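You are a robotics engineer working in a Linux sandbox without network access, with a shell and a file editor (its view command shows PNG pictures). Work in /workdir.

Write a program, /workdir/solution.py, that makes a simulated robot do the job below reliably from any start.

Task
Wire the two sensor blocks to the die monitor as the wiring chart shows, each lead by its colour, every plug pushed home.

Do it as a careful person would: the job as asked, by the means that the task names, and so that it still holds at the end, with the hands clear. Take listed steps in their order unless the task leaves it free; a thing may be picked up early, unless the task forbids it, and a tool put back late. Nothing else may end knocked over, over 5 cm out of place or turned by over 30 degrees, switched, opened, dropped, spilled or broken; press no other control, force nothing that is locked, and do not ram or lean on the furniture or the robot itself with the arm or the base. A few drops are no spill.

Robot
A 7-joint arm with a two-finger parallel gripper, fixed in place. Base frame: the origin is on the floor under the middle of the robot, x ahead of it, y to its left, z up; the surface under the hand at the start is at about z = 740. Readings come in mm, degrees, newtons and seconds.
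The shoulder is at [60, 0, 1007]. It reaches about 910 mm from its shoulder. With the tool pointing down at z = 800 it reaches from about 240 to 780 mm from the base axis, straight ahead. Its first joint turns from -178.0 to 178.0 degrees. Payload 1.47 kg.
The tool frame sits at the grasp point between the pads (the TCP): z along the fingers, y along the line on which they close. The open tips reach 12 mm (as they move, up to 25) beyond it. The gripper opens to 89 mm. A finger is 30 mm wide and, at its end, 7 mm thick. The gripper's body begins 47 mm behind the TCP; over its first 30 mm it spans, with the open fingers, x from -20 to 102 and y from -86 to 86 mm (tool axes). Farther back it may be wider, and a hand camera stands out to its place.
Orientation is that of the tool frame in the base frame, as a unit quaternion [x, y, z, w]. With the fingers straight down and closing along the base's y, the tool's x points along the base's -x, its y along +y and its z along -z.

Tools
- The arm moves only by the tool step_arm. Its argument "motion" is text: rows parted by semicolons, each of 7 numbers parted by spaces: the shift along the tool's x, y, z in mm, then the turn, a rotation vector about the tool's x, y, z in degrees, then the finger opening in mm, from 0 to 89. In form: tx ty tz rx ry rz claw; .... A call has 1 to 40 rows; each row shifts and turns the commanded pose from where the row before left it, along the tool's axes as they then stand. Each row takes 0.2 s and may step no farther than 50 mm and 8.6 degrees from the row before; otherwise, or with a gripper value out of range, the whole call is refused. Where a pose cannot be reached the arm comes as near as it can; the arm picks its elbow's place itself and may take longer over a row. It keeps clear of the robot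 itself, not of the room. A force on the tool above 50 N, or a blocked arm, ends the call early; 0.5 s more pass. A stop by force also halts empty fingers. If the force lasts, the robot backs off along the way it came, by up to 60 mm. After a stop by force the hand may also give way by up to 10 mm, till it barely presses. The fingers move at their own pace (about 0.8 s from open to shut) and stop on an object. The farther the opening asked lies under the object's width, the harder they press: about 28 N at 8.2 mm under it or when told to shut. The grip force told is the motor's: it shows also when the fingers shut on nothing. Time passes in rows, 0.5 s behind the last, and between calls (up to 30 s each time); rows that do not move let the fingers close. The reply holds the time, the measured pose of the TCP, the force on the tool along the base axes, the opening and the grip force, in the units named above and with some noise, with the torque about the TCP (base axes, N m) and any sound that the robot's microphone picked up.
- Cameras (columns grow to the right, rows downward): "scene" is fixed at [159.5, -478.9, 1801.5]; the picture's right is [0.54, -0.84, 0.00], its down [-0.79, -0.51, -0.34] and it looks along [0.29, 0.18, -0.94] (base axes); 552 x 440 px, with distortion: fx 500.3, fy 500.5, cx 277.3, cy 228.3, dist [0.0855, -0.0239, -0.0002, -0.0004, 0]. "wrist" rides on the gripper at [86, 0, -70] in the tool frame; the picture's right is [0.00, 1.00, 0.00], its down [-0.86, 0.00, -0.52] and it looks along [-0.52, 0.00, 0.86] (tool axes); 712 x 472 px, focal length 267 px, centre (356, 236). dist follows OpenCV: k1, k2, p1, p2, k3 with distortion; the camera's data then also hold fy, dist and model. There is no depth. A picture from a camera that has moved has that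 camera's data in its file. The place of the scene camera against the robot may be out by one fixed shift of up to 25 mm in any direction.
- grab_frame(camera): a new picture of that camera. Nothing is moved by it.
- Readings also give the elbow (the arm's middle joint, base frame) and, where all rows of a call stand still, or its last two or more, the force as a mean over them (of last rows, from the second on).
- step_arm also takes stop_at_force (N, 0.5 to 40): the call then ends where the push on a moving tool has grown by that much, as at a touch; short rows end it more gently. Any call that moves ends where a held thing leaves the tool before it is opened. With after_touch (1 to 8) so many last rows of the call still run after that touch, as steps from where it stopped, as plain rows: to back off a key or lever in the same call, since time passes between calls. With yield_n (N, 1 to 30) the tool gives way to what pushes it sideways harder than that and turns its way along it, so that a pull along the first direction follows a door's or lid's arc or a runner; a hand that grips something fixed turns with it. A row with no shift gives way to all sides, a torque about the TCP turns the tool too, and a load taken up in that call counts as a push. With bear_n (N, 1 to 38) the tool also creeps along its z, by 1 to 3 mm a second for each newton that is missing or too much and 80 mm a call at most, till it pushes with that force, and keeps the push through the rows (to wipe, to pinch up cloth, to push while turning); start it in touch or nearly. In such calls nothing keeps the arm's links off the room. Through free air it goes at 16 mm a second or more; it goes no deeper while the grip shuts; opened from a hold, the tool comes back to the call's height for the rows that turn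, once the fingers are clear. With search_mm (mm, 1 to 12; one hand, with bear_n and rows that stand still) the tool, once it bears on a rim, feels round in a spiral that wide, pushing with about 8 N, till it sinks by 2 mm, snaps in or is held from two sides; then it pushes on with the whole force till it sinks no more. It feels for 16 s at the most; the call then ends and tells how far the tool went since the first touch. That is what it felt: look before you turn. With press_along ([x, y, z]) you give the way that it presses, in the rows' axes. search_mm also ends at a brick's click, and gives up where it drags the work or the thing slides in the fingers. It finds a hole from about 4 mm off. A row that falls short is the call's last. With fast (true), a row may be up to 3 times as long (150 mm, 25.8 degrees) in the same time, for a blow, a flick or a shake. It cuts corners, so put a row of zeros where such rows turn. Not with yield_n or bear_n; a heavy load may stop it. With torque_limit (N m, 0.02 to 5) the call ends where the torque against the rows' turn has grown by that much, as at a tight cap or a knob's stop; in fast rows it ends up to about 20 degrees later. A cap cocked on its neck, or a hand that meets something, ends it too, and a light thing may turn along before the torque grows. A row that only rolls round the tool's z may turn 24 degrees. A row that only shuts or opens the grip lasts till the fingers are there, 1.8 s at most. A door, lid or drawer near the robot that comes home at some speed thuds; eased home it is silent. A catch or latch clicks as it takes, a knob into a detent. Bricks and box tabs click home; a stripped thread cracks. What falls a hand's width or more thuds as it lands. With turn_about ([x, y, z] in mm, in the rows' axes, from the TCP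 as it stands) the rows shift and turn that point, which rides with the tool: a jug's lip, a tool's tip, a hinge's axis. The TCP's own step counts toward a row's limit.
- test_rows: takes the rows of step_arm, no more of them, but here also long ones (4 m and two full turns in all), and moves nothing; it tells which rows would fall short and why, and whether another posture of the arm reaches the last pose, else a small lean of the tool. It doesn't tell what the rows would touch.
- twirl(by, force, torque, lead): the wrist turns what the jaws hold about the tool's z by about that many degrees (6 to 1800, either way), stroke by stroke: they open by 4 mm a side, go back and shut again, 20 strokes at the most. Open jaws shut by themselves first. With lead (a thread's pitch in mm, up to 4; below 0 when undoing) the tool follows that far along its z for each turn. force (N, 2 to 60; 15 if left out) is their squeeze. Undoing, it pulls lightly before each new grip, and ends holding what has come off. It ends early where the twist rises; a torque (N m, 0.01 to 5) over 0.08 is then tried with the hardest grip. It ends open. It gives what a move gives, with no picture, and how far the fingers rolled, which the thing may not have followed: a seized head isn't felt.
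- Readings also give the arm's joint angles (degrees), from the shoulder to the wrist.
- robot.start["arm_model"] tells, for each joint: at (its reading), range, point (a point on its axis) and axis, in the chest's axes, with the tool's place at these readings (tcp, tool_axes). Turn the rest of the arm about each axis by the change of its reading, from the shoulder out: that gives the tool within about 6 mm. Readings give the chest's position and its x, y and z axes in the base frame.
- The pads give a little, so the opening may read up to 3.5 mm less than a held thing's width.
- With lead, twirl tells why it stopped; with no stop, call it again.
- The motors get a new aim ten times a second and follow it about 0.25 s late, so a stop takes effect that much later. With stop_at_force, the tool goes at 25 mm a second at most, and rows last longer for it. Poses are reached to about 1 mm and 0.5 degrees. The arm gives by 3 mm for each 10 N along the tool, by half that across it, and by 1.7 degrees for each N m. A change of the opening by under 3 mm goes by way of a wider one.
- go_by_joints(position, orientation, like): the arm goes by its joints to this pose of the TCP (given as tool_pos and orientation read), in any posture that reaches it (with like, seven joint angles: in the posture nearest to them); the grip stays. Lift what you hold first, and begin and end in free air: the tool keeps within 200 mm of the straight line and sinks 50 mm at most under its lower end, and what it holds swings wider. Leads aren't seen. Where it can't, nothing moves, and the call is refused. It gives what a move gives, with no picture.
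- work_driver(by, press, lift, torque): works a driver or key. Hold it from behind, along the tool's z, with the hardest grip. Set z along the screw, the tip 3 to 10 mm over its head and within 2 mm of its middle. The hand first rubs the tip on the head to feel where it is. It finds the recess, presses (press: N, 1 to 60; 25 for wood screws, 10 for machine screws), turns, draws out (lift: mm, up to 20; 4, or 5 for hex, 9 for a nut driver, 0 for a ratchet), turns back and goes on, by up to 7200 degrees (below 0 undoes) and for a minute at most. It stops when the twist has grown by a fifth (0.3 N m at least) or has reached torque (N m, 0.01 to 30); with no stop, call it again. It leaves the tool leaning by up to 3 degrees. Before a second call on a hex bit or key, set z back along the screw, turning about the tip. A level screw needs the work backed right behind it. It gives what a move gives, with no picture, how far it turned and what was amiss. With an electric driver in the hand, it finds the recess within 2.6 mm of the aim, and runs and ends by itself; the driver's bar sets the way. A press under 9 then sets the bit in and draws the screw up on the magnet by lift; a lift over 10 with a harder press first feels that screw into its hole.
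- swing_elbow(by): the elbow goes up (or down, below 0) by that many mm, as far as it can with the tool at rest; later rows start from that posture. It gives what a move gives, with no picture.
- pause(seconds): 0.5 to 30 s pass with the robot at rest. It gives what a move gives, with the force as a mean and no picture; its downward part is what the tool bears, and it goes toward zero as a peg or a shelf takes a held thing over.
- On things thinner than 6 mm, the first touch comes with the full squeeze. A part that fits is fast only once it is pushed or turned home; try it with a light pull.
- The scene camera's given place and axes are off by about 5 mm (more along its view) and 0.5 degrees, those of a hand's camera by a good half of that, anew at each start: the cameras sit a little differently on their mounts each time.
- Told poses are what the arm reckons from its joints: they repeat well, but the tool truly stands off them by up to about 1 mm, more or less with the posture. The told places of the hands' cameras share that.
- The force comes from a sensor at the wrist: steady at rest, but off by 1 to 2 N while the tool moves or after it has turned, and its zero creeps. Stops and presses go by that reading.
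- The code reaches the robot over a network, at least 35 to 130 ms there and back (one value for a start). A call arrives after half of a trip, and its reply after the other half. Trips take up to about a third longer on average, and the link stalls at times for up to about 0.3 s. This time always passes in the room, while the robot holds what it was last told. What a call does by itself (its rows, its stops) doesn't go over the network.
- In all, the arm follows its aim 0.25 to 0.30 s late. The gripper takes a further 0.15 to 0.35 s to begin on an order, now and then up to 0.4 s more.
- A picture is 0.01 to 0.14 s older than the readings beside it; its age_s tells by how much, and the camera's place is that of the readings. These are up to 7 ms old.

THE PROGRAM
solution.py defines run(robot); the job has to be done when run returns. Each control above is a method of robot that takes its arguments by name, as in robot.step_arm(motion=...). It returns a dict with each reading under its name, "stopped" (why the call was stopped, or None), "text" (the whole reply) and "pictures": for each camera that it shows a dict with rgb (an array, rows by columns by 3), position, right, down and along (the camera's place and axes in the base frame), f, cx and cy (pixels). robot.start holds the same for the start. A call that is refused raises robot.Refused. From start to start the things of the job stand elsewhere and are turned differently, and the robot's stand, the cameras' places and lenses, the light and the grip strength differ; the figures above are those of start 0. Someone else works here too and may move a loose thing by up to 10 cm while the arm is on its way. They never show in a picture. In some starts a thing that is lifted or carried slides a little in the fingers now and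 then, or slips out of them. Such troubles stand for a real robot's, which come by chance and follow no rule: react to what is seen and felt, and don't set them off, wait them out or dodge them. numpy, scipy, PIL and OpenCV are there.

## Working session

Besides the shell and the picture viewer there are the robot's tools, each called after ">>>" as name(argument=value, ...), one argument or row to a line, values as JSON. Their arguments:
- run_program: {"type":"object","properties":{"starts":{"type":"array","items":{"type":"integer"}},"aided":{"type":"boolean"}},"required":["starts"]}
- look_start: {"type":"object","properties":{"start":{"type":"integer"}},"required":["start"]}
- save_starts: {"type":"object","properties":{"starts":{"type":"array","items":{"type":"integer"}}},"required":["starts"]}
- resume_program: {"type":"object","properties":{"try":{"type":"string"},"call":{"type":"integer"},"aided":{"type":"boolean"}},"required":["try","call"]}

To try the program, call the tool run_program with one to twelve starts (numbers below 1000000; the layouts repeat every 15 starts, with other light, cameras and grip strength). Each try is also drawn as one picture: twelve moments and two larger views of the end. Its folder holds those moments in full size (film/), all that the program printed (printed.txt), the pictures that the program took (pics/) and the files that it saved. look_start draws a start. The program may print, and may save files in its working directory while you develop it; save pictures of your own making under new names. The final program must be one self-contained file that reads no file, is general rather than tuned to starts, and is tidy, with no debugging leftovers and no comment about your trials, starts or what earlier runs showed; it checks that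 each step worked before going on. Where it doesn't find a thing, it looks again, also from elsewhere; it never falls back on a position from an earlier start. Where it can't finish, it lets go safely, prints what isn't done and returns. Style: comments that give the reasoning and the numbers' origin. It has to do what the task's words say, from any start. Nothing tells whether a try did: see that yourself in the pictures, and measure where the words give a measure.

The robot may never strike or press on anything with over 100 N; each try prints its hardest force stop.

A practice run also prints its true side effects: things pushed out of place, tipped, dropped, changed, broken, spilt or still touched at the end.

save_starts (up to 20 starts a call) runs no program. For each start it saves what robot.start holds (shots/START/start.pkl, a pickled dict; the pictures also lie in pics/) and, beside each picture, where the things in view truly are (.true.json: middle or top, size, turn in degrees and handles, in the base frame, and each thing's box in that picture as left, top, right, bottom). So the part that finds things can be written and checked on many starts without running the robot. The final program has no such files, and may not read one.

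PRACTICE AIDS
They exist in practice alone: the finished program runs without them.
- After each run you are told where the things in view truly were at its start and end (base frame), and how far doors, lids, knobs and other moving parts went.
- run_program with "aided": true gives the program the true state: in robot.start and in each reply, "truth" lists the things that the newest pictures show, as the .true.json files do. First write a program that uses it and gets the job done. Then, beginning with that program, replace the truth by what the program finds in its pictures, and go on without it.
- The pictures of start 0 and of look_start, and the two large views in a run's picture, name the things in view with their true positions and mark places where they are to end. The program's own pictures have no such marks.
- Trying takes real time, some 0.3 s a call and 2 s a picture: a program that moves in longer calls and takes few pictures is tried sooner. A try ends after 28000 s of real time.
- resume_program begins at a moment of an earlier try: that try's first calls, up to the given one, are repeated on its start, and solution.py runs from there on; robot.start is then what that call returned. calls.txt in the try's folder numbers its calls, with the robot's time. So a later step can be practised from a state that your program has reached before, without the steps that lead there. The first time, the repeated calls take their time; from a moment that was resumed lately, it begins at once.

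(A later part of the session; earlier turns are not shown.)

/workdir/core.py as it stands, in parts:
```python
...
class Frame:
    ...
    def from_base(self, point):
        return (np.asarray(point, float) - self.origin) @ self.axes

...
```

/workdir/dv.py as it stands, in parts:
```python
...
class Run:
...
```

>>> run_program(
  starts=[28,21,22,23,25,26,27,29,30,31,32,33],
  aided=false,
)

```text
start 28: the program ran to its end; ended at 982 s after 609 calls; force stops 0; side effects: none; picture: runs/013_start28/film.png
truly, at the start (base frame, mm): yellow sensor lead middle [464.0, 445.0, 743.0]; yellow plug middle [329.0, 563.0, 747.0], turned 54.0 degrees; yellow plug middle [577.0, 307.0, 747.0], turned -146.0 degrees; red sensor lead middle [288.0, 468.0, 743.0]; red plug middle [157.0, 589.0, 747.0], turned 47.0 degrees; red plug middle [420.0, 346.0, 747.0], turned -133.0 degrees; blue sensor lead middle [338.0, 512.0, 743.0]; blue plug middle [231.0, 654.0, 747.0], turned 37.0 degrees; blue plug middle [447.0, 371.0, 747.0], turned -142.0 degrees; white sensor lead middle [555.0, 96.0, 743.0]; white plug middle [423.0, 216.0, 747.0], turned 46.0 degrees; white plug middle [678.0, -35.0, 747.0], turned -134.0 degrees; orange sensor lead middle [469.0, 147.0, 748.0]; orange plug middle [345.0, 277.0, 747.0], turned 45.0 degrees; orange plug middle [597.0, 23.0, 747.0], turned -135.0 degrees; green sensor lead middle [604.0, 240.0, 743.0]
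truly, at the end (base frame, mm): yellow sensor lead middle [331.0, 453.0, 768.0]; yellow plug middle [354.0, 566.0, 780.0], turned -45.0 degrees; yellow plug middle [460.0, 460.0, 780.0], turned -45.0 degrees; red sensor lead middle [367.0, 417.0, 762.0]; red plug middle [411.0, 510.0, 780.0], turned -45.0 degrees; red plug middle [488.0, 432.0, 779.0], turned -45.0 degrees; blue sensor lead middle [379.0, 414.0, 767.0]; blue plug middle [382.0, 538.0, 780.0], turned -45.0 degrees; blue plug middle [516.0, 404.0, 779.0], turned -47.0 degrees; white sensor lead middle [482.0, 403.0, 785.0]; white plug middle [479.0, 397.0, 786.0], turned 45.0 degrees; white plug middle [571.0, 274.0, 748.0], turned -143.0 degrees; orange sensor lead middle [584.0, 215.0, 766.0]; orange plug middle [572.0, 347.0, 780.0], turned -47.0 degrees; orange plug middle [708.0, 213.0, 780.0], turned -45.0 degrees; green sensor lead middle [583.0, 198.0, 763.0]
Socket 1: no grip: the fingers stood 3 mm short and 6 mm apart.
Socket D: no grip: the fingers stood 2 mm short and 4 mm apart.
Socket D: neither the plug nor its cable can be reached.
Socket D: neither the plug nor its cable can be reached.
Socket D: neither the plug nor its cable can be reached.
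Socket D: neither the plug nor its cable can be reached.
Socket D: neither the plug nor its cable can be reached.
Socket D: neither the plug nor its cable can be reached.
Socket D: neither the plug nor its cable can be reached.
Socket D: neither the plug nor its cable can be reached.
Socket D: neither the plug nor its cable can be reached.
Socket 4: neither the plug nor its cable can be reached.
Socket 4: neither the plug nor its cable can be reached.
Socket 4: neither the plug nor its cable can be reached.
Socket 4: neither the plug nor its cable can be reached.
Socket 4: neither the plug nor its cable can be reached.
Socket 4: neither the plug nor its cable can be reached.
Socket 4: neither the plug nor its cable can be reached.
Socket 4: neither the plug nor its cable can be reached.
Socket 4: neither the plug nor its cable can be reached.
Socket 4: neither the plug nor its cable can be reached.
Not done: no plug is home in socket 4, D

start 21: the program ran to its end; ended at 478 s after 247 calls; force stops 0; side effects: none; picture: runs/013_start21/film.png
truly, at the start (base frame, mm): yellow sensor lead middle [186.0, 553.0, 743.0]; yellow plug middle [92.0, 705.0, 747.0], turned 32.0 degrees; yellow plug middle [280.0, 400.0, 747.0], turned -148.0 degrees; red sensor lead middle [312.0, 578.0, 743.0]; red plug middle [184.0, 703.0, 747.0], turned 46.0 degrees; red plug middle [440.0, 453.0, 747.0], turned -134.0 degrees; blue sensor lead middle [266.0, 508.0, 743.0]; blue plug middle [158.0, 651.0, 747.0], turned 37.0 degrees; blue plug middle [373.0, 365.0, 747.0], turned -143.0 degrees; white sensor lead middle [602.0, 108.0, 745.0]; white plug middle [448.0, 200.0, 747.0], turned 58.0 degrees; white plug middle [754.0, 13.0, 747.0], turned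 -122.0 degrees; orange sensor lead middle [530.0, 150.0, 743.0]; orange plug middle [432.0, 300.0, 747.0], turned 34.0 degrees; orange plug middle [627.0, 0.0, 747.0], turned -147.0 degrees; green sensor lead middle [587.0, 223.0, 743.0]
truly, at the end (base frame, mm): yellow sensor lead middle [295.0, 489.0, 768.0]; yellow plug middle [319.0, 602.0, 780.0], turned -45.0 degrees; yellow plug middle [425.0, 496.0, 780.0], turned -45.0 degrees; red sensor lead middle [333.0, 452.0, 762.0]; red plug middle [375.0, 545.0, 780.0], turned -45.0 degrees; red plug middle [453.0, 467.0, 780.0], turned -45.0 degrees; blue sensor lead middle [345.0, 449.0, 768.0]; blue plug middle [347.0, 573.0, 780.0], turned -45.0 degrees; blue plug middle [481.0, 439.0, 780.0], turned -45.0 degrees; white sensor lead middle [503.0, 281.0, 769.0]; white plug middle [510.0, 411.0, 780.0], turned -45.0 degrees; white plug middle [616.0, 305.0, 780.0], turned -45.0 degrees; orange sensor lead middle [547.0, 246.0, 769.0]; orange plug middle [538.0, 382.0, 780.0], turned -45.0 degrees; orange plug middle [672.0, 248.0, 780.0], turned -45.0 degrees; green sensor lead middle [547.0, 234.0, 763.0]
All twelve plugs are home, as the chart shows.

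start 22: the program ran to its end; ended at 479 s after 246 calls; force stops 0; side effects: none; picture: runs/013_start22/film.png
truly, at the start (base frame, mm): yellow sensor lead middle [238.0, 442.0, 743.0]; yellow plug middle [106.0, 550.0, 747.0], turned 39.0 degrees; yellow plug middle [376.0, 338.0, 747.0], turned -136.0 degrees; red sensor lead middle [272.0, 432.0, 745.0]; red plug middle [176.0, 584.0, 747.0], turned 39.0 degrees; red plug middle [362.0, 275.0, 747.0], turned -146.0 degrees; blue sensor lead middle [344.0, 488.0, 743.0]; blue plug middle [246.0, 637.0, 747.0], turned 33.0 degrees; blue plug middle [443.0, 338.0, 747.0], turned -147.0 degrees; white sensor lead middle [541.0, 106.0, 743.0]; white plug middle [403.0, 219.0, 747.0], turned 51.0 degrees; white plug middle [680.0, -7.0, 747.0], turned -129.0 degrees; orange sensor lead middle [630.0, 113.0, 743.0]; orange plug middle [507.0, 244.0, 747.0], turned 43.0 degrees; orange plug middle [753.0, -17.0, 747.0], turned -137.0 degrees; green sensor lead middle [693.0, 199.0, 743.0]
truly, at the end (base frame, mm): yellow sensor lead middle [330.0, 454.0, 766.0]; yellow plug middle [354.0, 566.0, 780.0], turned -46.0 degrees; yellow plug middle [460.0, 460.0, 780.0], turned -45.0 degrees; red sensor lead middle [368.0, 412.0, 768.0]; red plug middle [411.0, 510.0, 780.0], turned -45.0 degrees; red plug middle [489.0, 432.0, 780.0], turned -45.0 degrees; blue sensor lead middle [381.0, 414.0, 766.0]; blue plug middle [383.0, 538.0, 780.0], turned -45.0 degrees; blue plug middle [517.0, 404.0, 780.0], turned -45.0 degrees; white sensor lead middle [539.0, 245.0, 769.0]; white plug middle [545.0, 375.0, 780.0], turned -45.0 degrees; white plug middle [651.0, 269.0, 780.0], turned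 -45.0 degrees; orange sensor lead middle [582.0, 210.0, 768.0]; orange plug middle [573.0, 347.0, 780.0], turned -45.0 degrees; orange plug middle [708.0, 213.0, 780.0], turned -45.0 degrees; green sensor lead middle [582.0, 199.0, 763.0]
All twelve plugs are home, as the chart shows.

start 23: the program ran to its end; ended at 681 s after 341 calls; force stops 0; side effects: none; picture: runs/013_start23/film.png
truly, at the start (base frame, mm): yellow sensor lead middle [191.0, 411.0, 743.0]; yellow plug middle [55.0, 527.0, 747.0], turned 50.0 degrees; yellow plug middle [327.0, 296.0, 747.0], turned -130.0 degrees; red sensor lead middle [254.0, 515.0, 745.0]; red plug middle [104.0, 607.0, 747.0], turned 53.0 degrees; red plug middle [401.0, 420.0, 747.0], turned -130.0 degrees; blue sensor lead middle [260.0, 533.0, 743.0]; blue plug middle [143.0, 668.0, 747.0], turned 42.0 degrees; blue plug middle [366.0, 390.0, 747.0], turned -144.0 degrees; white sensor lead middle [570.0, 78.0, 743.0]; white plug middle [448.0, 209.0, 747.0], turned 43.0 degrees; white plug middle [692.0, -53.0, 747.0], turned -137.0 degrees; orange sensor lead middle [498.0, 108.0, 743.0]; orange plug middle [393.0, 253.0, 747.0], turned 36.0 degrees; orange plug middle [602.0, -37.0, 747.0], turned -144.0 degrees; green sensor lead middle [639.0, 171.0, 743.0]
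truly, at the end (base frame, mm): yellow sensor lead middle [260.0, 450.0, 770.0]; yellow plug middle [283.0, 566.0, 780.0], turned -45.0 degrees; yellow plug middle [389.0, 460.0, 780.0], turned -46.0 degrees; red sensor lead middle [351.0, 398.0, 777.0]; red plug middle [340.0, 510.0, 780.0], turned -45.0 degrees; red plug middle [417.0, 432.0, 780.0], turned -45.0 degrees; blue sensor lead middle [307.0, 418.0, 769.0]; blue plug middle [312.0, 538.0, 780.0], turned -45.0 degrees; blue plug middle [446.0, 404.0, 779.0], turned -47.0 degrees; white sensor lead middle [468.0, 245.0, 768.0]; white plug middle [474.0, 375.0, 780.0], turned -45.0 degrees; white plug middle [580.0, 269.0, 780.0], turned -45.0 degrees; orange sensor lead middle [510.0, 210.0, 768.0]; orange plug middle [503.0, 347.0, 780.0], turned -44.0 degrees; orange plug middle [637.0, 213.0, 780.0], turned -45.0 degrees; green sensor lead middle [514.0, 198.0, 761.0]
Socket 3: the plug did not snap in.
All twelve plugs are home, as the chart shows.

start 25: the program ran to its end; ended at 467 s after 246 calls; force stops 0; side effects: none; picture: runs/013_start25/film.png
truly, at the start (base frame, mm): yellow sensor lead middle [267.0, 325.0, 743.0]; yellow plug middle [122.0, 430.0, 747.0], turned 54.0 degrees; yellow plug middle [412.0, 221.0, 747.0], turned -126.0 degrees; red sensor lead middle [334.0, 353.0, 743.0]; red plug middle [199.0, 471.0, 747.0], turned 49.0 degrees; red plug middle [469.0, 236.0, 747.0], turned -131.0 degrees; blue sensor lead middle [424.0, 428.0, 743.0]; blue plug middle [353.0, 591.0, 747.0], turned 25.0 degrees; blue plug middle [504.0, 266.0, 747.0], turned -155.0 degrees; white sensor lead middle [588.0, 23.0, 743.0]; white plug middle [450.0,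 136.0, 747.0], turned 51.0 degrees; white plug middle [727.0, -89.0, 747.0], turned -129.0 degrees; orange sensor lead middle [511.0, 46.0, 743.0]; orange plug middle [390.0, 178.0, 747.0], turned 43.0 degrees; orange plug middle [633.0, -85.0, 747.0], turned -137.0 degrees; green sensor lead middle [704.0, 79.0, 743.0]
truly, at the end (base frame, mm): yellow sensor lead middle [366.0, 348.0, 768.0]; yellow plug middle [390.0, 460.0, 780.0], turned -45.0 degrees; yellow plug middle [496.0, 354.0, 780.0], turned -45.0 degrees; red sensor lead middle [404.0, 307.0, 762.0]; red plug middle [446.0, 404.0, 780.0], turned -45.0 degrees; red plug middle [524.0, 326.0, 780.0], turned -45.0 degrees; blue sensor lead middle [415.0, 307.0, 768.0]; blue plug middle [418.0, 432.0, 780.0], turned -45.0 degrees; blue plug middle [552.0, 298.0, 780.0], turned -45.0 degrees; white sensor lead middle [574.0, 139.0, 767.0]; white plug middle [581.0, 269.0, 780.0], turned -45.0 degrees; white plug middle [687.0, 163.0, 780.0], turned -45.0 degrees; orange sensor lead middle [618.0, 104.0, 770.0]; orange plug middle [609.0, 241.0, 780.0], turned -45.0 degrees; orange plug middle [743.0, 107.0, 780.0], turned -45.0 degrees; green sensor lead middle [617.0, 93.0, 764.0]
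All twelve plugs are home, as the chart shows.

start 26: the program ran to its end; ended at 465 s after 245 calls; force stops 0; side effects: none; picture: runs/013_start26/film.png
truly, at the start (base frame, mm): yellow sensor lead middle [215.0, 367.0, 743.0]; yellow plug middle [99.0, 504.0, 747.0], turned 40.0 degrees; yellow plug middle [330.0, 231.0, 747.0], turned -140.0 degrees; red sensor lead middle [254.0, 415.0, 743.0]; red plug middle [124.0, 537.0, 747.0], turned 47.0 degrees; red plug middle [385.0, 293.0, 747.0], turned -133.0 degrees; blue sensor lead middle [291.0, 444.0, 743.0]; blue plug middle [162.0, 568.0, 747.0], turned 46.0 degrees; blue plug middle [420.0, 320.0, 747.0], turned -134.0 degrees; white sensor lead middle [513.0, 61.0, 743.0]; white plug middle [387.0, 187.0, 747.0], turned 45.0 degrees; white plug middle [640.0, -65.0, 747.0], turned -135.0 degrees; orange sensor lead middle [608.0, 129.0, 743.0]; orange plug middle [531.0, 286.0, 747.0], turned 32.0 degrees; orange plug middle [698.0, -16.0, 747.0], turned -137.0 degrees; green sensor lead middle [596.0, 138.0, 745.0]
truly, at the end (base frame, mm): yellow sensor lead middle [295.0, 418.0, 768.0]; yellow plug middle [319.0, 531.0, 780.0], turned -45.0 degrees; yellow plug middle [425.0, 425.0, 780.0], turned -45.0 degrees; red sensor lead middle [334.0, 377.0, 762.0]; red plug middle [375.0, 474.0, 780.0], turned -45.0 degrees; red plug middle [453.0, 397.0, 780.0], turned -45.0 degrees; blue sensor lead middle [345.0, 377.0, 768.0]; blue plug middle [347.0, 503.0, 780.0], turned -45.0 degrees; blue plug middle [481.0, 368.0, 780.0], turned -45.0 degrees; white sensor lead middle [503.0, 210.0, 769.0]; white plug middle [510.0, 340.0, 780.0], turned -45.0 degrees;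 white plug middle [616.0, 234.0, 780.0], turned -45.0 degrees; orange sensor lead middle [547.0, 175.0, 768.0]; orange plug middle [538.0, 312.0, 780.0], turned -45.0 degrees; orange plug middle [672.0, 177.0, 780.0], turned -45.0 degrees; green sensor lead middle [547.0, 163.0, 762.0]
All twelve plugs are home, as the chart shows.

start 27: the program ran to its end; ended at 637 s after 324 calls; force stops 0; side effects: none; picture: runs/013_start27/film.png
truly, at the start (base frame, mm): yellow sensor lead middle [223.0, 463.0, 744.0]; yellow plug middle [115.0, 606.0, 747.0], turned 36.0 degrees; yellow plug middle [340.0, 327.0, 747.0], turned -136.0 degrees; red sensor lead middle [211.0, 462.0, 743.0]; red plug middle [73.0, 566.0, 747.0], turned 43.0 degrees; red plug middle [359.0, 368.0, 747.0], turned -128.0 degrees; blue sensor lead middle [283.0, 592.0, 743.0]; blue plug middle [203.0, 752.0, 747.0], turned 27.0 degrees; blue plug middle [363.0, 432.0, 747.0], turned -153.0 degrees; white sensor lead middle [508.0, 136.0, 743.0]; white plug middle [382.0, 263.0, 747.0], turned 45.0 degrees; white plug middle [635.0, 10.0, 747.0], turned -135.0 degrees; orange sensor lead middle [536.0, 279.0, 743.0]; orange plug middle [446.0, 434.0, 747.0], turned 30.0 degrees; orange plug middle [625.0, 124.0, 747.0], turned -150.0 degrees; green sensor lead middle [631.0, 221.0, 743.0]
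truly, at the end (base frame, mm): yellow sensor lead middle [298.0, 493.0, 768.0]; yellow plug middle [319.0, 602.0, 780.0], turned -45.0 degrees; yellow plug middle [425.0, 496.0, 779.0], turned -45.0 degrees; red sensor lead middle [332.0, 447.0, 769.0]; red plug middle [375.0, 545.0, 780.0], turned -45.0 degrees; red plug middle [453.0, 467.0, 779.0], turned -46.0 degrees; blue sensor lead middle [345.0, 451.0, 766.0]; blue plug middle [347.0, 573.0, 780.0], turned -45.0 degrees; blue plug middle [482.0, 439.0, 780.0], turned -45.0 degrees; white sensor lead middle [503.0, 281.0, 769.0]; white plug middle [510.0, 411.0, 780.0], turned -45.0 degrees; white plug middle [616.0, 305.0, 780.0], turned -45.0 degrees; orange sensor lead middle [547.0, 246.0, 768.0]; orange plug middle [538.0, 382.0, 780.0], turned -45.0 degrees; orange plug middle [672.0, 248.0, 780.0], turned -45.0 degrees; green sensor lead middle [547.0, 234.0, 762.0]
Socket 3: no grip: the fingers stood 8 mm short and 24 mm apart.
Socket 3: no grip: the fingers stood 11 mm short and 24 mm apart.
Socket 3: no grip: the fingers stood 15 mm short and 24 mm apart.
Socket 3: no grip: the fingers stood 7 mm short and 0 mm apart.
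Socket 3: no grip: the fingers stood 6 mm short and 3 mm apart.
All twelve plugs are home, as the chart shows.

start 29: the program ran to its end; ended at 503 s after 265 calls; force stops 0; side effects: none; picture: runs/013_start29/film.png
truly, at the start (base frame, mm): yellow sensor lead middle [267.0, 419.0, 743.0]; yellow plug middle [150.0, 554.0, 747.0], turned 41.0 degrees; yellow plug middle [384.0, 284.0, 747.0], turned -139.0 degrees; red sensor lead middle [331.0, 436.0, 743.0]; red plug middle [204.0, 562.0, 747.0], turned 45.0 degrees; red plug middle [458.0, 310.0, 747.0], turned -135.0 degrees; blue sensor lead middle [396.0, 515.0, 743.0]; blue plug middle [291.0, 660.0, 747.0], turned 36.0 degrees; blue plug middle [501.0, 370.0, 747.0], turned -144.0 degrees; white sensor lead middle [587.0, 78.0, 743.0]; white plug middle [450.0, 193.0, 747.0], turned 50.0 degrees; white plug middle [723.0, -38.0, 747.0], turned -130.0 degrees; orange sensor lead middle [654.0, 87.0, 743.0]; orange plug middle [512.0, 196.0, 747.0], turned 52.0 degrees; orange plug middle [795.0, -23.0, 747.0], turned -128.0 degrees; green sensor lead middle [754.0, 155.0, 743.0]
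truly, at the end (base frame, mm): yellow sensor lead middle [366.0, 418.0, 768.0]; yellow plug middle [390.0, 531.0, 780.0], turned -45.0 degrees; yellow plug middle [496.0, 425.0, 780.0], turned -45.0 degrees; red sensor lead middle [404.0, 378.0, 763.0]; red plug middle [446.0, 474.0, 780.0], turned -45.0 degrees; red plug middle [524.0, 397.0, 780.0], turned -45.0 degrees; blue sensor lead middle [416.0, 377.0, 768.0]; blue plug middle [418.0, 503.0, 780.0], turned -45.0 degrees; blue plug middle [552.0, 368.0, 780.0], turned -45.0 degrees; white sensor lead middle [574.0, 210.0, 769.0]; white plug middle [581.0, 340.0, 780.0], turned -45.0 degrees; white plug middle [687.0, 234.0, 780.0], turned -45.0 degrees; orange sensor lead middle [618.0, 175.0, 769.0]; orange plug middle [609.0, 312.0, 780.0], turned -45.0 degrees; orange plug middle [743.0, 177.0, 780.0], turned -45.0 degrees; green sensor lead middle [618.0, 164.0, 763.0]
All twelve plugs are home, as the chart shows.

start 30: the program ran to its end; ended at 495 s after 263 calls; force stops 0; side effects: none; picture: runs/013_start30/film.png
truly, at the start (base frame, mm): yellow sensor lead middle [372.0, -24.0, 743.0]; yellow plug middle [357.0, 154.0, 747.0], turned 5.0 degrees; yellow plug middle [388.0, -202.0, 747.0], turned -175.0 degrees; red sensor lead middle [440.0, 10.0, 743.0]; red plug middle [448.0, 189.0, 747.0], turned -3.0 degrees; red plug middle [431.0, -168.0, 747.0], turned 177.0 degrees; blue sensor lead middle [523.0, 7.0, 743.0]; blue plug middle [508.0, 185.0, 747.0], turned 5.0 degrees; blue plug middle [538.0, -172.0, 747.0], turned -175.0 degrees; white sensor lead middle [467.0, -551.0, 744.0]; white plug middle [405.0, -383.0, 748.0], turned 19.0 degrees;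 white plug middle [529.0, -718.0, 747.0], turned -160.0 degrees; orange sensor lead middle [436.0, -423.0, 743.0]; orange plug middle [427.0, -244.0, 747.0], turned 3.0 degrees; orange plug middle [446.0, -601.0, 747.0], turned -177.0 degrees; green sensor lead middle [485.0, -496.0, 745.0]
truly, at the end (base frame, mm): yellow sensor lead middle [455.0, -62.0, 767.0]; yellow plug middle [551.0, 0.0, 780.0], turned -90.0 degrees; yellow plug middle [551.0, -150.0, 780.0], turned -90.0 degrees; red sensor lead middle [456.0, -113.0, 761.0]; red plug middle [551.0, -80.0, 779.0], turned -91.0 degrees; red plug middle [551.0, -190.0, 779.0], turned -90.0 degrees; blue sensor lead middle [461.0, -127.0, 767.0]; blue plug middle [551.0, -40.0, 780.0], turned -90.0 degrees; blue plug middle [551.0, -230.0, 780.0], turned -90.0 degrees; white sensor lead middle [455.0, -358.0, 768.0]; white plug middle [551.0, -270.0, 780.0], turned -90.0 degrees; white plug middle [551.0, -420.0, 780.0], turned -90.0 degrees; orange sensor lead middle [462.0, -414.0, 766.0]; orange plug middle [551.0, -310.0, 780.0], turned -90.0 degrees; orange plug middle [551.0, -500.0, 780.0], turned -90.0 degrees; green sensor lead middle [450.0, -418.0, 768.0]
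All twelve plugs are home, as the chart shows.

start 31: the program ran to its end; ended at 798 s after 405 calls; force stops 0; side effects: none; picture: runs/013_start31/film.png
truly, at the start (base frame, mm): yellow sensor lead middle [240.0, 362.0, 743.0]; yellow plug middle [104.0, 478.0, 747.0], turned 49.0 degrees; yellow plug middle [375.0, 245.0, 747.0], turned -131.0 degrees; red sensor lead middle [302.0, 518.0, 743.0]; red plug middle [168.0, 636.0, 747.0], turned 48.0 degrees; red plug middle [434.0, 398.0, 747.0], turned -133.0 degrees; blue sensor lead middle [344.0, 464.0, 745.0]; blue plug middle [270.0, 627.0, 747.0], turned 23.0 degrees; blue plug middle [421.0, 303.0, 747.0], turned -155.0 degrees; white sensor lead middle [479.0, 79.0, 743.0]; white plug middle [355.0, 208.0, 747.0], turned 44.0 degrees; white plug middle [602.0, -51.0, 747.0], turned -136.0 degrees; orange sensor lead middle [623.0, 70.0, 743.0]; orange plug middle [495.0, 196.0, 747.0], turned 45.0 degrees; orange plug middle [750.0, -55.0, 747.0], turned -135.0 degrees; green sensor lead middle [690.0, 148.0, 743.0]
truly, at the end (base frame, mm): yellow sensor lead middle [333.0, 377.0, 770.0]; yellow plug middle [354.0, 495.0, 779.0], turned -45.0 degrees; yellow plug middle [460.0, 389.0, 780.0], turned -45.0 degrees; red sensor lead middle [372.0, 366.0, 773.0]; red plug middle [411.0, 439.0, 780.0], turned 135.0 degrees; red plug middle [488.0, 361.0, 780.0], turned 134.0 degrees; blue sensor lead middle [386.0, 336.0, 767.0]; blue plug middle [382.0, 467.0, 780.0], turned -45.0 degrees; blue plug middle [517.0, 333.0, 780.0], turned -45.0 degrees; white sensor lead middle [539.0, 174.0, 769.0]; white plug middle [545.0, 305.0, 780.0], turned -45.0 degrees;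 white plug middle [651.0, 199.0, 780.0], turned -45.0 degrees; orange sensor lead middle [582.0, 140.0, 767.0]; orange plug middle [573.0, 276.0, 780.0], turned -45.0 degrees; orange plug middle [708.0, 142.0, 780.0], turned -45.0 degrees; green sensor lead middle [583.0, 128.0, 762.0]
Socket B: no grip: the fingers stood 3 mm short and 3 mm apart.
Socket B: the plug slipped out of the fingers.
All twelve plugs are home, as the chart shows.

start 32: the program ran to its end; ended at 552 s after 285 calls; force stops 0; side effects: none; picture: runs/013_start32/film.png
truly, at the start (base frame, mm): yellow sensor lead middle [254.0, 435.0, 743.0]; yellow plug middle [120.0, 553.0, 747.0], turned 49.0 degrees; yellow plug middle [389.0, 317.0, 747.0], turned -131.0 degrees; red sensor lead middle [416.0, 458.0, 743.0]; red plug middle [283.0, 577.0, 747.0], turned 48.0 degrees; red plug middle [550.0, 339.0, 747.0], turned -132.0 degrees; blue sensor lead middle [347.0, 575.0, 743.0]; blue plug middle [252.0, 727.0, 747.0], turned 32.0 degrees; blue plug middle [442.0, 424.0, 747.0], turned -148.0 degrees; white sensor lead middle [687.0, 125.0, 743.0]; white plug middle [556.0, 246.0, 747.0], turned 47.0 degrees; white plug middle [817.0, 1.0, 747.0], turned -134.0 degrees; orange sensor lead middle [573.0, 101.0, 743.0]; orange plug middle [471.0, 248.0, 747.0], turned 35.0 degrees; orange plug middle [676.0, -46.0, 747.0], turned -145.0 degrees; green sensor lead middle [574.0, 248.0, 743.0]
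truly, at the end (base frame, mm): yellow sensor lead middle [330.0, 454.0, 767.0]; yellow plug middle [354.0, 566.0, 780.0], turned -45.0 degrees; yellow plug middle [460.0, 460.0, 779.0], turned -45.0 degrees; red sensor lead middle [370.0, 414.0, 761.0]; red plug middle [411.0, 510.0, 780.0], turned -45.0 degrees; red plug middle [488.0, 432.0, 780.0], turned -45.0 degrees; blue sensor lead middle [382.0, 414.0, 764.0]; blue plug middle [382.0, 538.0, 780.0], turned -45.0 degrees; blue plug middle [517.0, 403.0, 779.0], turned -45.0 degrees; white sensor lead middle [547.0, 244.0, 768.0]; white plug middle [545.0, 375.0, 780.0], turned -45.0 degrees; white plug middle [651.0, 269.0, 780.0], turned -45.0 degrees; orange sensor lead middle [576.0, 215.0, 766.0]; orange plug middle [573.0, 347.0, 780.0], turned -45.0 degrees; orange plug middle [707.0, 213.0, 779.0], turned -46.0 degrees; green sensor lead middle [568.0, 217.0, 768.0]
Socket 6: the plug is not seen straight in the fingers.
All twelve plugs are home, as the chart shows.

start 33: the program ran to its end; ended at 500 s after 264 calls; force stops 0; side effects: none; picture: runs/013_start33/film.png
truly, at the start (base frame, mm): yellow sensor lead middle [274.0, 202.0, 743.0]; yellow plug middle [147.0, 328.0, 747.0], turned 45.0 degrees; yellow plug middle [401.0, 76.0, 747.0], turned -135.0 degrees; red sensor lead middle [313.0, 260.0, 743.0]; red plug middle [193.0, 393.0, 747.0], turned 42.0 degrees; red plug middle [433.0, 128.0, 747.0], turned -138.0 degrees; blue sensor lead middle [353.0, 359.0, 743.0]; blue plug middle [215.0, 472.0, 747.0], turned 51.0 degrees; blue plug middle [491.0, 246.0, 747.0], turned -129.0 degrees; white sensor lead middle [648.0, -108.0, 743.0]; white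 plug middle [529.0, 25.0, 747.0], turned 42.0 degrees; white plug middle [767.0, -242.0, 747.0], turned -138.0 degrees; orange sensor lead middle [736.0, 25.0, 743.0]; orange plug middle [609.0, 150.0, 747.0], turned 46.0 degrees; orange plug middle [864.0, -100.0, 747.0], turned -134.0 degrees; green sensor lead middle [612.0, -9.0, 743.0]
truly, at the end (base frame, mm): yellow sensor lead middle [366.0, 277.0, 768.0]; yellow plug middle [390.0, 390.0, 780.0], turned -45.0 degrees; yellow plug middle [496.0, 284.0, 780.0], turned -45.0 degrees; red sensor lead middle [404.0, 235.0, 763.0]; red plug middle [446.0, 333.0, 780.0], turned -45.0 degrees; red plug middle [524.0, 255.0, 780.0], turned -45.0 degrees; blue sensor lead middle [415.0, 236.0, 768.0]; blue plug middle [418.0, 361.0, 780.0], turned -45.0 degrees; blue plug middle [552.0, 227.0, 779.0], turned -45.0 degrees; white sensor lead middle [573.0, 69.0, 767.0]; white plug middle [581.0, 198.0, 779.0], turned -44.0 degrees; white plug middle [687.0, 93.0, 780.0], turned -45.0 degrees; orange sensor lead middle [618.0, 33.0, 769.0]; orange plug middle [609.0, 170.0, 780.0], turned -45.0 degrees; orange plug middle [743.0, 36.0, 780.0], turned -45.0 degrees; green sensor lead middle [618.0, 22.0, 763.0]
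All twelve plugs are home, as the chart shows.
```

```bash
cd /workdir && grep -v -e joints -e ' option' runs/013_start28/notes.txt | cut -c1-200 | head -120
```

```text
 16 frame [541.1 400.7 740.4] 45.1 [1.00 0.80 2.73 -0.27 0.24 -0.46] (12 9 4 7 4 7)
 18 == plug 1 yellow
 21 close (yellow [-38.4 -80.1 7.50] -100.4 0.92) (5.33 [-42.7 -79.4 28.0 -100.4 0.00 12.0] 20)
 25 width 13.9 short 3.74 22.1
 25 hold [0.08 0.00 24.6 -0.05]
 31 set down [-98.4 -80.1 7.50] [0.14 0.33 0.26 0.27 -0.11 0.20] 13.6
 37 == plug 6 green
 40 close (green [-44.9 9.32 7.50] 84.3 0.90) (3.20 [-47.8 9.61 28.1 84.3 0.00 -8.00] 24)
 44 width 13.9 short 2.96 21.2
 44 hold [-0.16 0.00 23.7 -0.01]
 50 set down [-104.9 -10.7 7.50] [0.04 -0.12 0.42 0.02 -0.00 0.00] 13.9
 55 == plug 3 blue
 58 close (blue [-85.2 57.6 7.50] -96.6 0.93) (0.00 [-85.2 57.6 27.0 -96.6 0.00 0.00] 24)
 62 width 13.9 short 0.71 21.7
 62 hold [-0.66 0.00 19.6 -0.15]
 65 held 13.9 [-0.66 0.00 19.6 -0.15] [0.99 0.09 20.3 -1.00] [1.65 0.09 0.09]
 68 pushed [18.2 -0.52 0.10 -0.21 -0.57 0.11] [-2.12 -1.55 -0.20] snap 13.9
 73 == plug 2 red
 76 close (red [-124.1 58.6 7.50] -87.2 0.92) (0.00 [-124.1 58.6 27.0 -87.2 0.00 0.00] 24)
 80 width 13.9 short 0.95 22.5
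 80 hold [0.49 0.00 19.9 0.04]
 83 held 13.9 [0.49 0.00 19.9 0.04] [0.81 0.10 20.8 -0.74] [0.31 0.10 0.40]
 86 pushed [18.7 -0.03 -0.10 0.11 -0.90 -0.37] [-0.42 -0.14 -0.40] snap 13.9
 91 == plug 5 orange
 94 close (orange [-225.0 41.5 7.50] 88.5 0.96) (0.05 [-225.0 41.5 27.0 88.5 0.00 0.00] 24)
 98 width 13.9 short 1.31 22.1
 98 hold [0.78 0.00 18.5 -0.41]
101 held 13.9 [0.78 0.00 18.5 -0.41] [0.83 -0.37 19.9 -1.42] [0.04 -0.37 0.75]
104 pushed [18.5 0.40 0.50 -0.21 -0.23 0.34] [-0.57 0.00 -0.50] snap 13.9
109 == plug 4 white
112 close (white [-212.9 -57.3 7.50] 89.7 0.93) (0.00 [-212.9 -57.3 27.0 89.7 0.00 0.00] 24)
116 width 13.9 short 0.87 22.2
116 hold [0.56 0.00 19.2 0.17]
119 held 13.9 [0.56 0.00 19.2 0.17] [0.96 -0.12 19.7 -0.14] [0.40 -0.12 0.26]
122 pushed [17.7 -1.09 -0.20 -0.21 -0.68 0.16] [-2.34 -1.48 0.00] snap 13.9
127 == plug 6 green
130 close (green [-104.9 -10.2 7.50] 82.7 0.93) (0.00 [-104.9 -10.2 27.0 82.7 0.00 0.00] 24)
134 width 13.9 short 0.80 21.8
134 hold [0.62 0.00 19.3 0.36]
137 held 13.9 [0.62 0.00 19.3 0.36] [1.78 -0.19 19.7 -0.89] [1.16 -0.19 -0.39]
140 pushed [19.4 0.32 0.10 0.26 -1.11 -0.29] [-0.99 0.28 -0.60] snap 13.9
147 == plug 1 yellow
150 close (yellow [-102.0 -78.5 7.50] -111.3 0.67) (5.06 [-100.2 -73.9 27.0 -111.3 0.00 0.00] 24)
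154 width 6.50 short 2.51 21.6
154 TROUBLE 1 no grip: the fingers stood 3 mm short and 6 mm apart
159 == plug 1 yellow
162 close (yellow [-104.2 -78.9 7.50] -109.7 0.95) (8.28 [-105.5 -82.7 27.0 -109.7 0.00 0.00] 24)
166 width 14.3 short 2.41 21.7
166 hold [-3.93 0.00 24.7 0.39]
171 set down [-144.2 -58.9 7.50] [6.28 1.54 12.8 0.06 -0.45 1.18] 14.3
176 == plug 1 yellow
179 close (yellow [-134.7 -60.9 7.50] -108.0 0.94) (2.56 [-134.7 -60.9 27.0 -108.0 0.00 0.00] 24)
183 width 13.9 short 0.86 22.5
183 hold [0.30 0.00 19.9 -0.16]
185 extra {'heard': 'pop'}
186 held 13.9 [0.30 0.00 19.9 -0.16] [1.21 -0.22 21.0 -1.16] [0.91 -0.22 0.48]
189 pushed [18.0 -0.17 -0.70 -0.00 -0.51 -0.04] [-0.64 -0.07 -0.70] snap 13.9
194 == plug C red
197 close (red [-149.8 328.3 7.50] 85.5 0.96) (0.00 [-149.8 328.3 27.0 85.5 0.00 0.00] 24)
201 width 14.9 short 0.82 21.8
201 hold [-0.42 0.00 19.2 -0.12]
204 held 14.9 [-0.42 0.00 19.2 -0.12] [-0.32 0.06 19.3 1.39] [0.08 0.06 1.09]
207 pushed [18.1 -0.45 -0.10 0.00 -0.47 0.07] [-0.64 -0.21 -0.80] snap 14.9
212 == plug B blue
215 close (blue [-86.4 290.9 7.50] 64.3 0.95) (0.00 [-86.4 290.9 27.0 64.3 0.00 0.00] 24)
219 width 14.9 short 0.63 21.9
219 hold [-0.03 0.00 20.1 0.19]
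222 held 14.9 [-0.03 0.00 20.1 0.19] [0.03 -0.65 20.6 0.54] [0.05 -0.65 0.74]
225 pushed [19.0 0.25 -0.40 0.10 -0.36 0.02] [-0.64 0.35 -0.20] snap 14.9
230 == plug A yellow
233 close (yellow [-61.7 275.2 7.50] 24.3 0.97) (0.16 [-62.3 276.5 27.6 24.3 0.00 -4.00] 24)
237 width 14.9 short 0.57 22.2
237 hold [0.57 0.00 20.2 0.04]
241 held 14.9 [0.57 0.00 20.2 0.04] [-0.93 -0.43 21.2 0.16] [-1.51 -0.43 1.08]
244 pushed [18.2 -0.66 1.00 0.00 -0.81 -0.16] [-1.13 0.14 -0.60] snap 14.9
249 == plug E green
252 close (green [-99.7 -307.6 7.50] -61.2 0.94) (0.00 [-99.7 -307.6 27.0 -61.2 0.00 0.00] 24)
256 width 13.9 short 0.44 22.4
256 hold [-0.37 0.00 19.4 0.23]
259 held 13.9 [-0.37 0.00 19.4 0.23] [1.45 -0.32 20.6 -1.05] [1.81 -0.32 0.34]
262 pushed [18.3 -0.52 0.10 0.00 -0.98 0.03] [-0.92 -0.21 -1.20] snap 13.9
267 == plug F orange
270 close (orange [-235.4 -294.7 7.50] -119.9 0.92) (0.32 [-235.4 -294.7 27.0 -119.9 0.00 0.00] 24)
274 width 13.9 short 0.70 22.4
274 hold [-0.07 0.00 19.2 0.29]
277 held 13.9 [-0.07 0.00 19.2 0.29] [0.83 -0.07 20.9 -0.04] [0.90 -0.07 1.45]
280 pushed [17.6 0.04 0.70 0.15 -0.42 0.18] [-2.26 -0.56 1.90] snap 13.9
287 == plug D white
290 close (white [-72.6 -96.4 7.50] -106.2 0.70) (19.0 [-82.8 -82.4 33.3 -106.2 20.0 28.0] 20)
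294 width 3.70 short 1.56 21.8
294 TROUBLE D no grip: the fingers stood 2 mm short and 4 mm apart
308 gaps ()
308 TROUBLE D neither the plug nor its cable can be reached
321 gaps ()
321 TROUBLE D neither the plug nor its cable can be reached
334 gaps ()
334 TROUBLE D neither the plug nor its cable can be reached
347 gaps ()
347 TROUBLE D neither the plug nor its cable can be reached
360 gaps ()
360 TROUBLE D neither the plug nor its cable can be reached
373 gaps ()
373 TROUBLE D neither the plug nor its cable can be reached
386 gaps ()
386 TROUBLE D neither the plug nor its cable can be reached
399 gaps ()
399 TROUBLE D neither the plug nor its cable can be reached
412 gaps ()
412 TROUBLE D neither the plug nor its cable can be reached
419 gaps ((E 0.74) (F 0.45))
423 gaps ((1 -0.02) (2 0.19) (3 0.50) (5 0.53) (6 0.58))
427 gaps ((1 0.31) (2 0.31) (3 0.60) (5 0.59) (6 0.72))
431 gaps ((1 0.27) (2 0.54) (3 0.71) (5 0.59) (6 0.70))
435 gaps ((A -0.38) (B -0.24) (C -0.43))
441 TROUBLE 4 neither the plug nor its cable can be reached
454 gaps ()
454 TROUBLE 4 neither the plug nor its cable can be reached
467 gaps ()
467 TROUBLE 4 neither the plug nor its cable can be reached
480 gaps ()
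```

View /workdir/runs/013_start28/film.png

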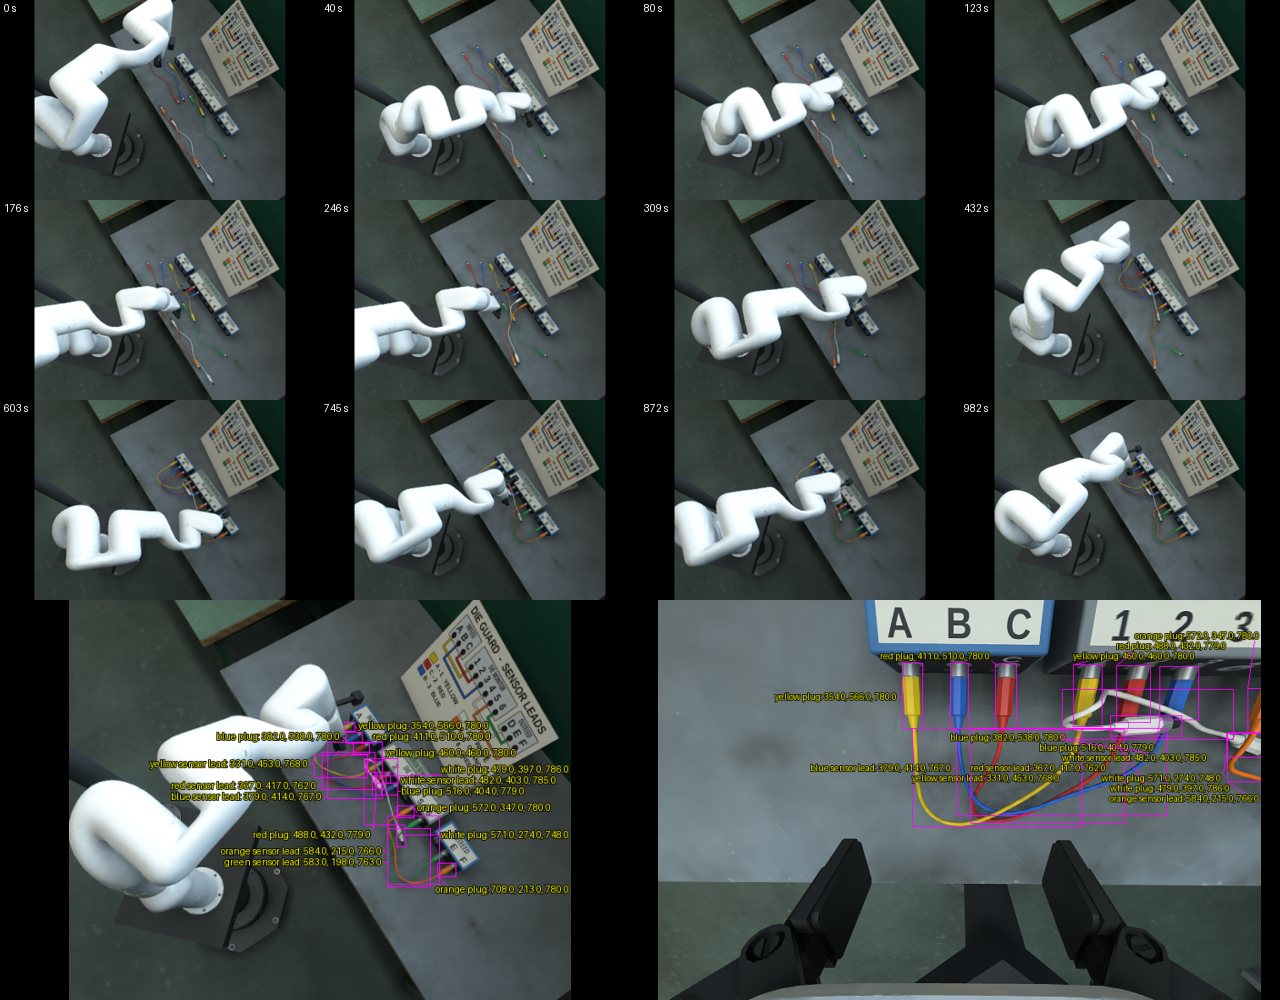

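```bash
cd /workdir && python dv.py 013_start28 f 54 146 175 179 186 193; python - <<'EOF'
from dv import *
r=Run('013_start28')
for c in range(183,190):
    n,k,rep=r.log[c-1]
    print(c,n,{a:(b if a!='motion' else len(b.split(';'))) for a,b in k.items()},r.frame.from_base(rep['tool_pos']).round() if 'tool_pos' in rep else '',rep.get('force'),rep.get('heard'))
print(r.log[184][2]['text'][:600])
EOF
```

```text
183 step_arm {'motion': 2} [-135.  -61.   27.] [-0.1, 0.1, 0.4] None
184 step_arm {'motion': 13, 'stop_at_force': 10} [-134.  -61.   90.] [1.5, 3.1, -2.5] None
185 step_arm {'motion': 17} [-74. 100.  61.] [-0.3, 0.0, 0.5] pop
186 grab_frame {'camera': 'wrist'}  None None
187 step_arm {'motion': 1} [-69. 100.  60.] [-0.6, 0.0, 0.4] None
188 step_arm {'motion': 5, 'stop_at_force': 10} [-44. 100.  60.] [-0.8, -0.4, 0.3] None
189 step_arm {'motion': 18, 'stop_at_force': 20} [-26. 100.  60.] [-0.4, -0.5, -0.7] snap
time: 366.9
tool_pos: [418.2, 418.7, 801.0]
orientation: [0.924, 0.383, -0.004, -0.002]
force: [-0.3, 0.0, 0.5]
moment: [-0.02, -0.01, -0.01]
opening: 13.9
gripper_force: 21.6
joint angles: [33.5, 29.1, 17.4, 108.1, -11.3, 44.9, 11.8]
elbow: [207.1, 115.9, 1238.9]
joints allow a turn about the tool's z of: [210.0, -210.0]
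chest position: [-0.0, 0.1, 1006.9]
chest axes: [[1.0, 0.0, 0.0], [0.0, 1.0, 0.0], [0.0, 0.0, 1.0]]
heard: pop
```

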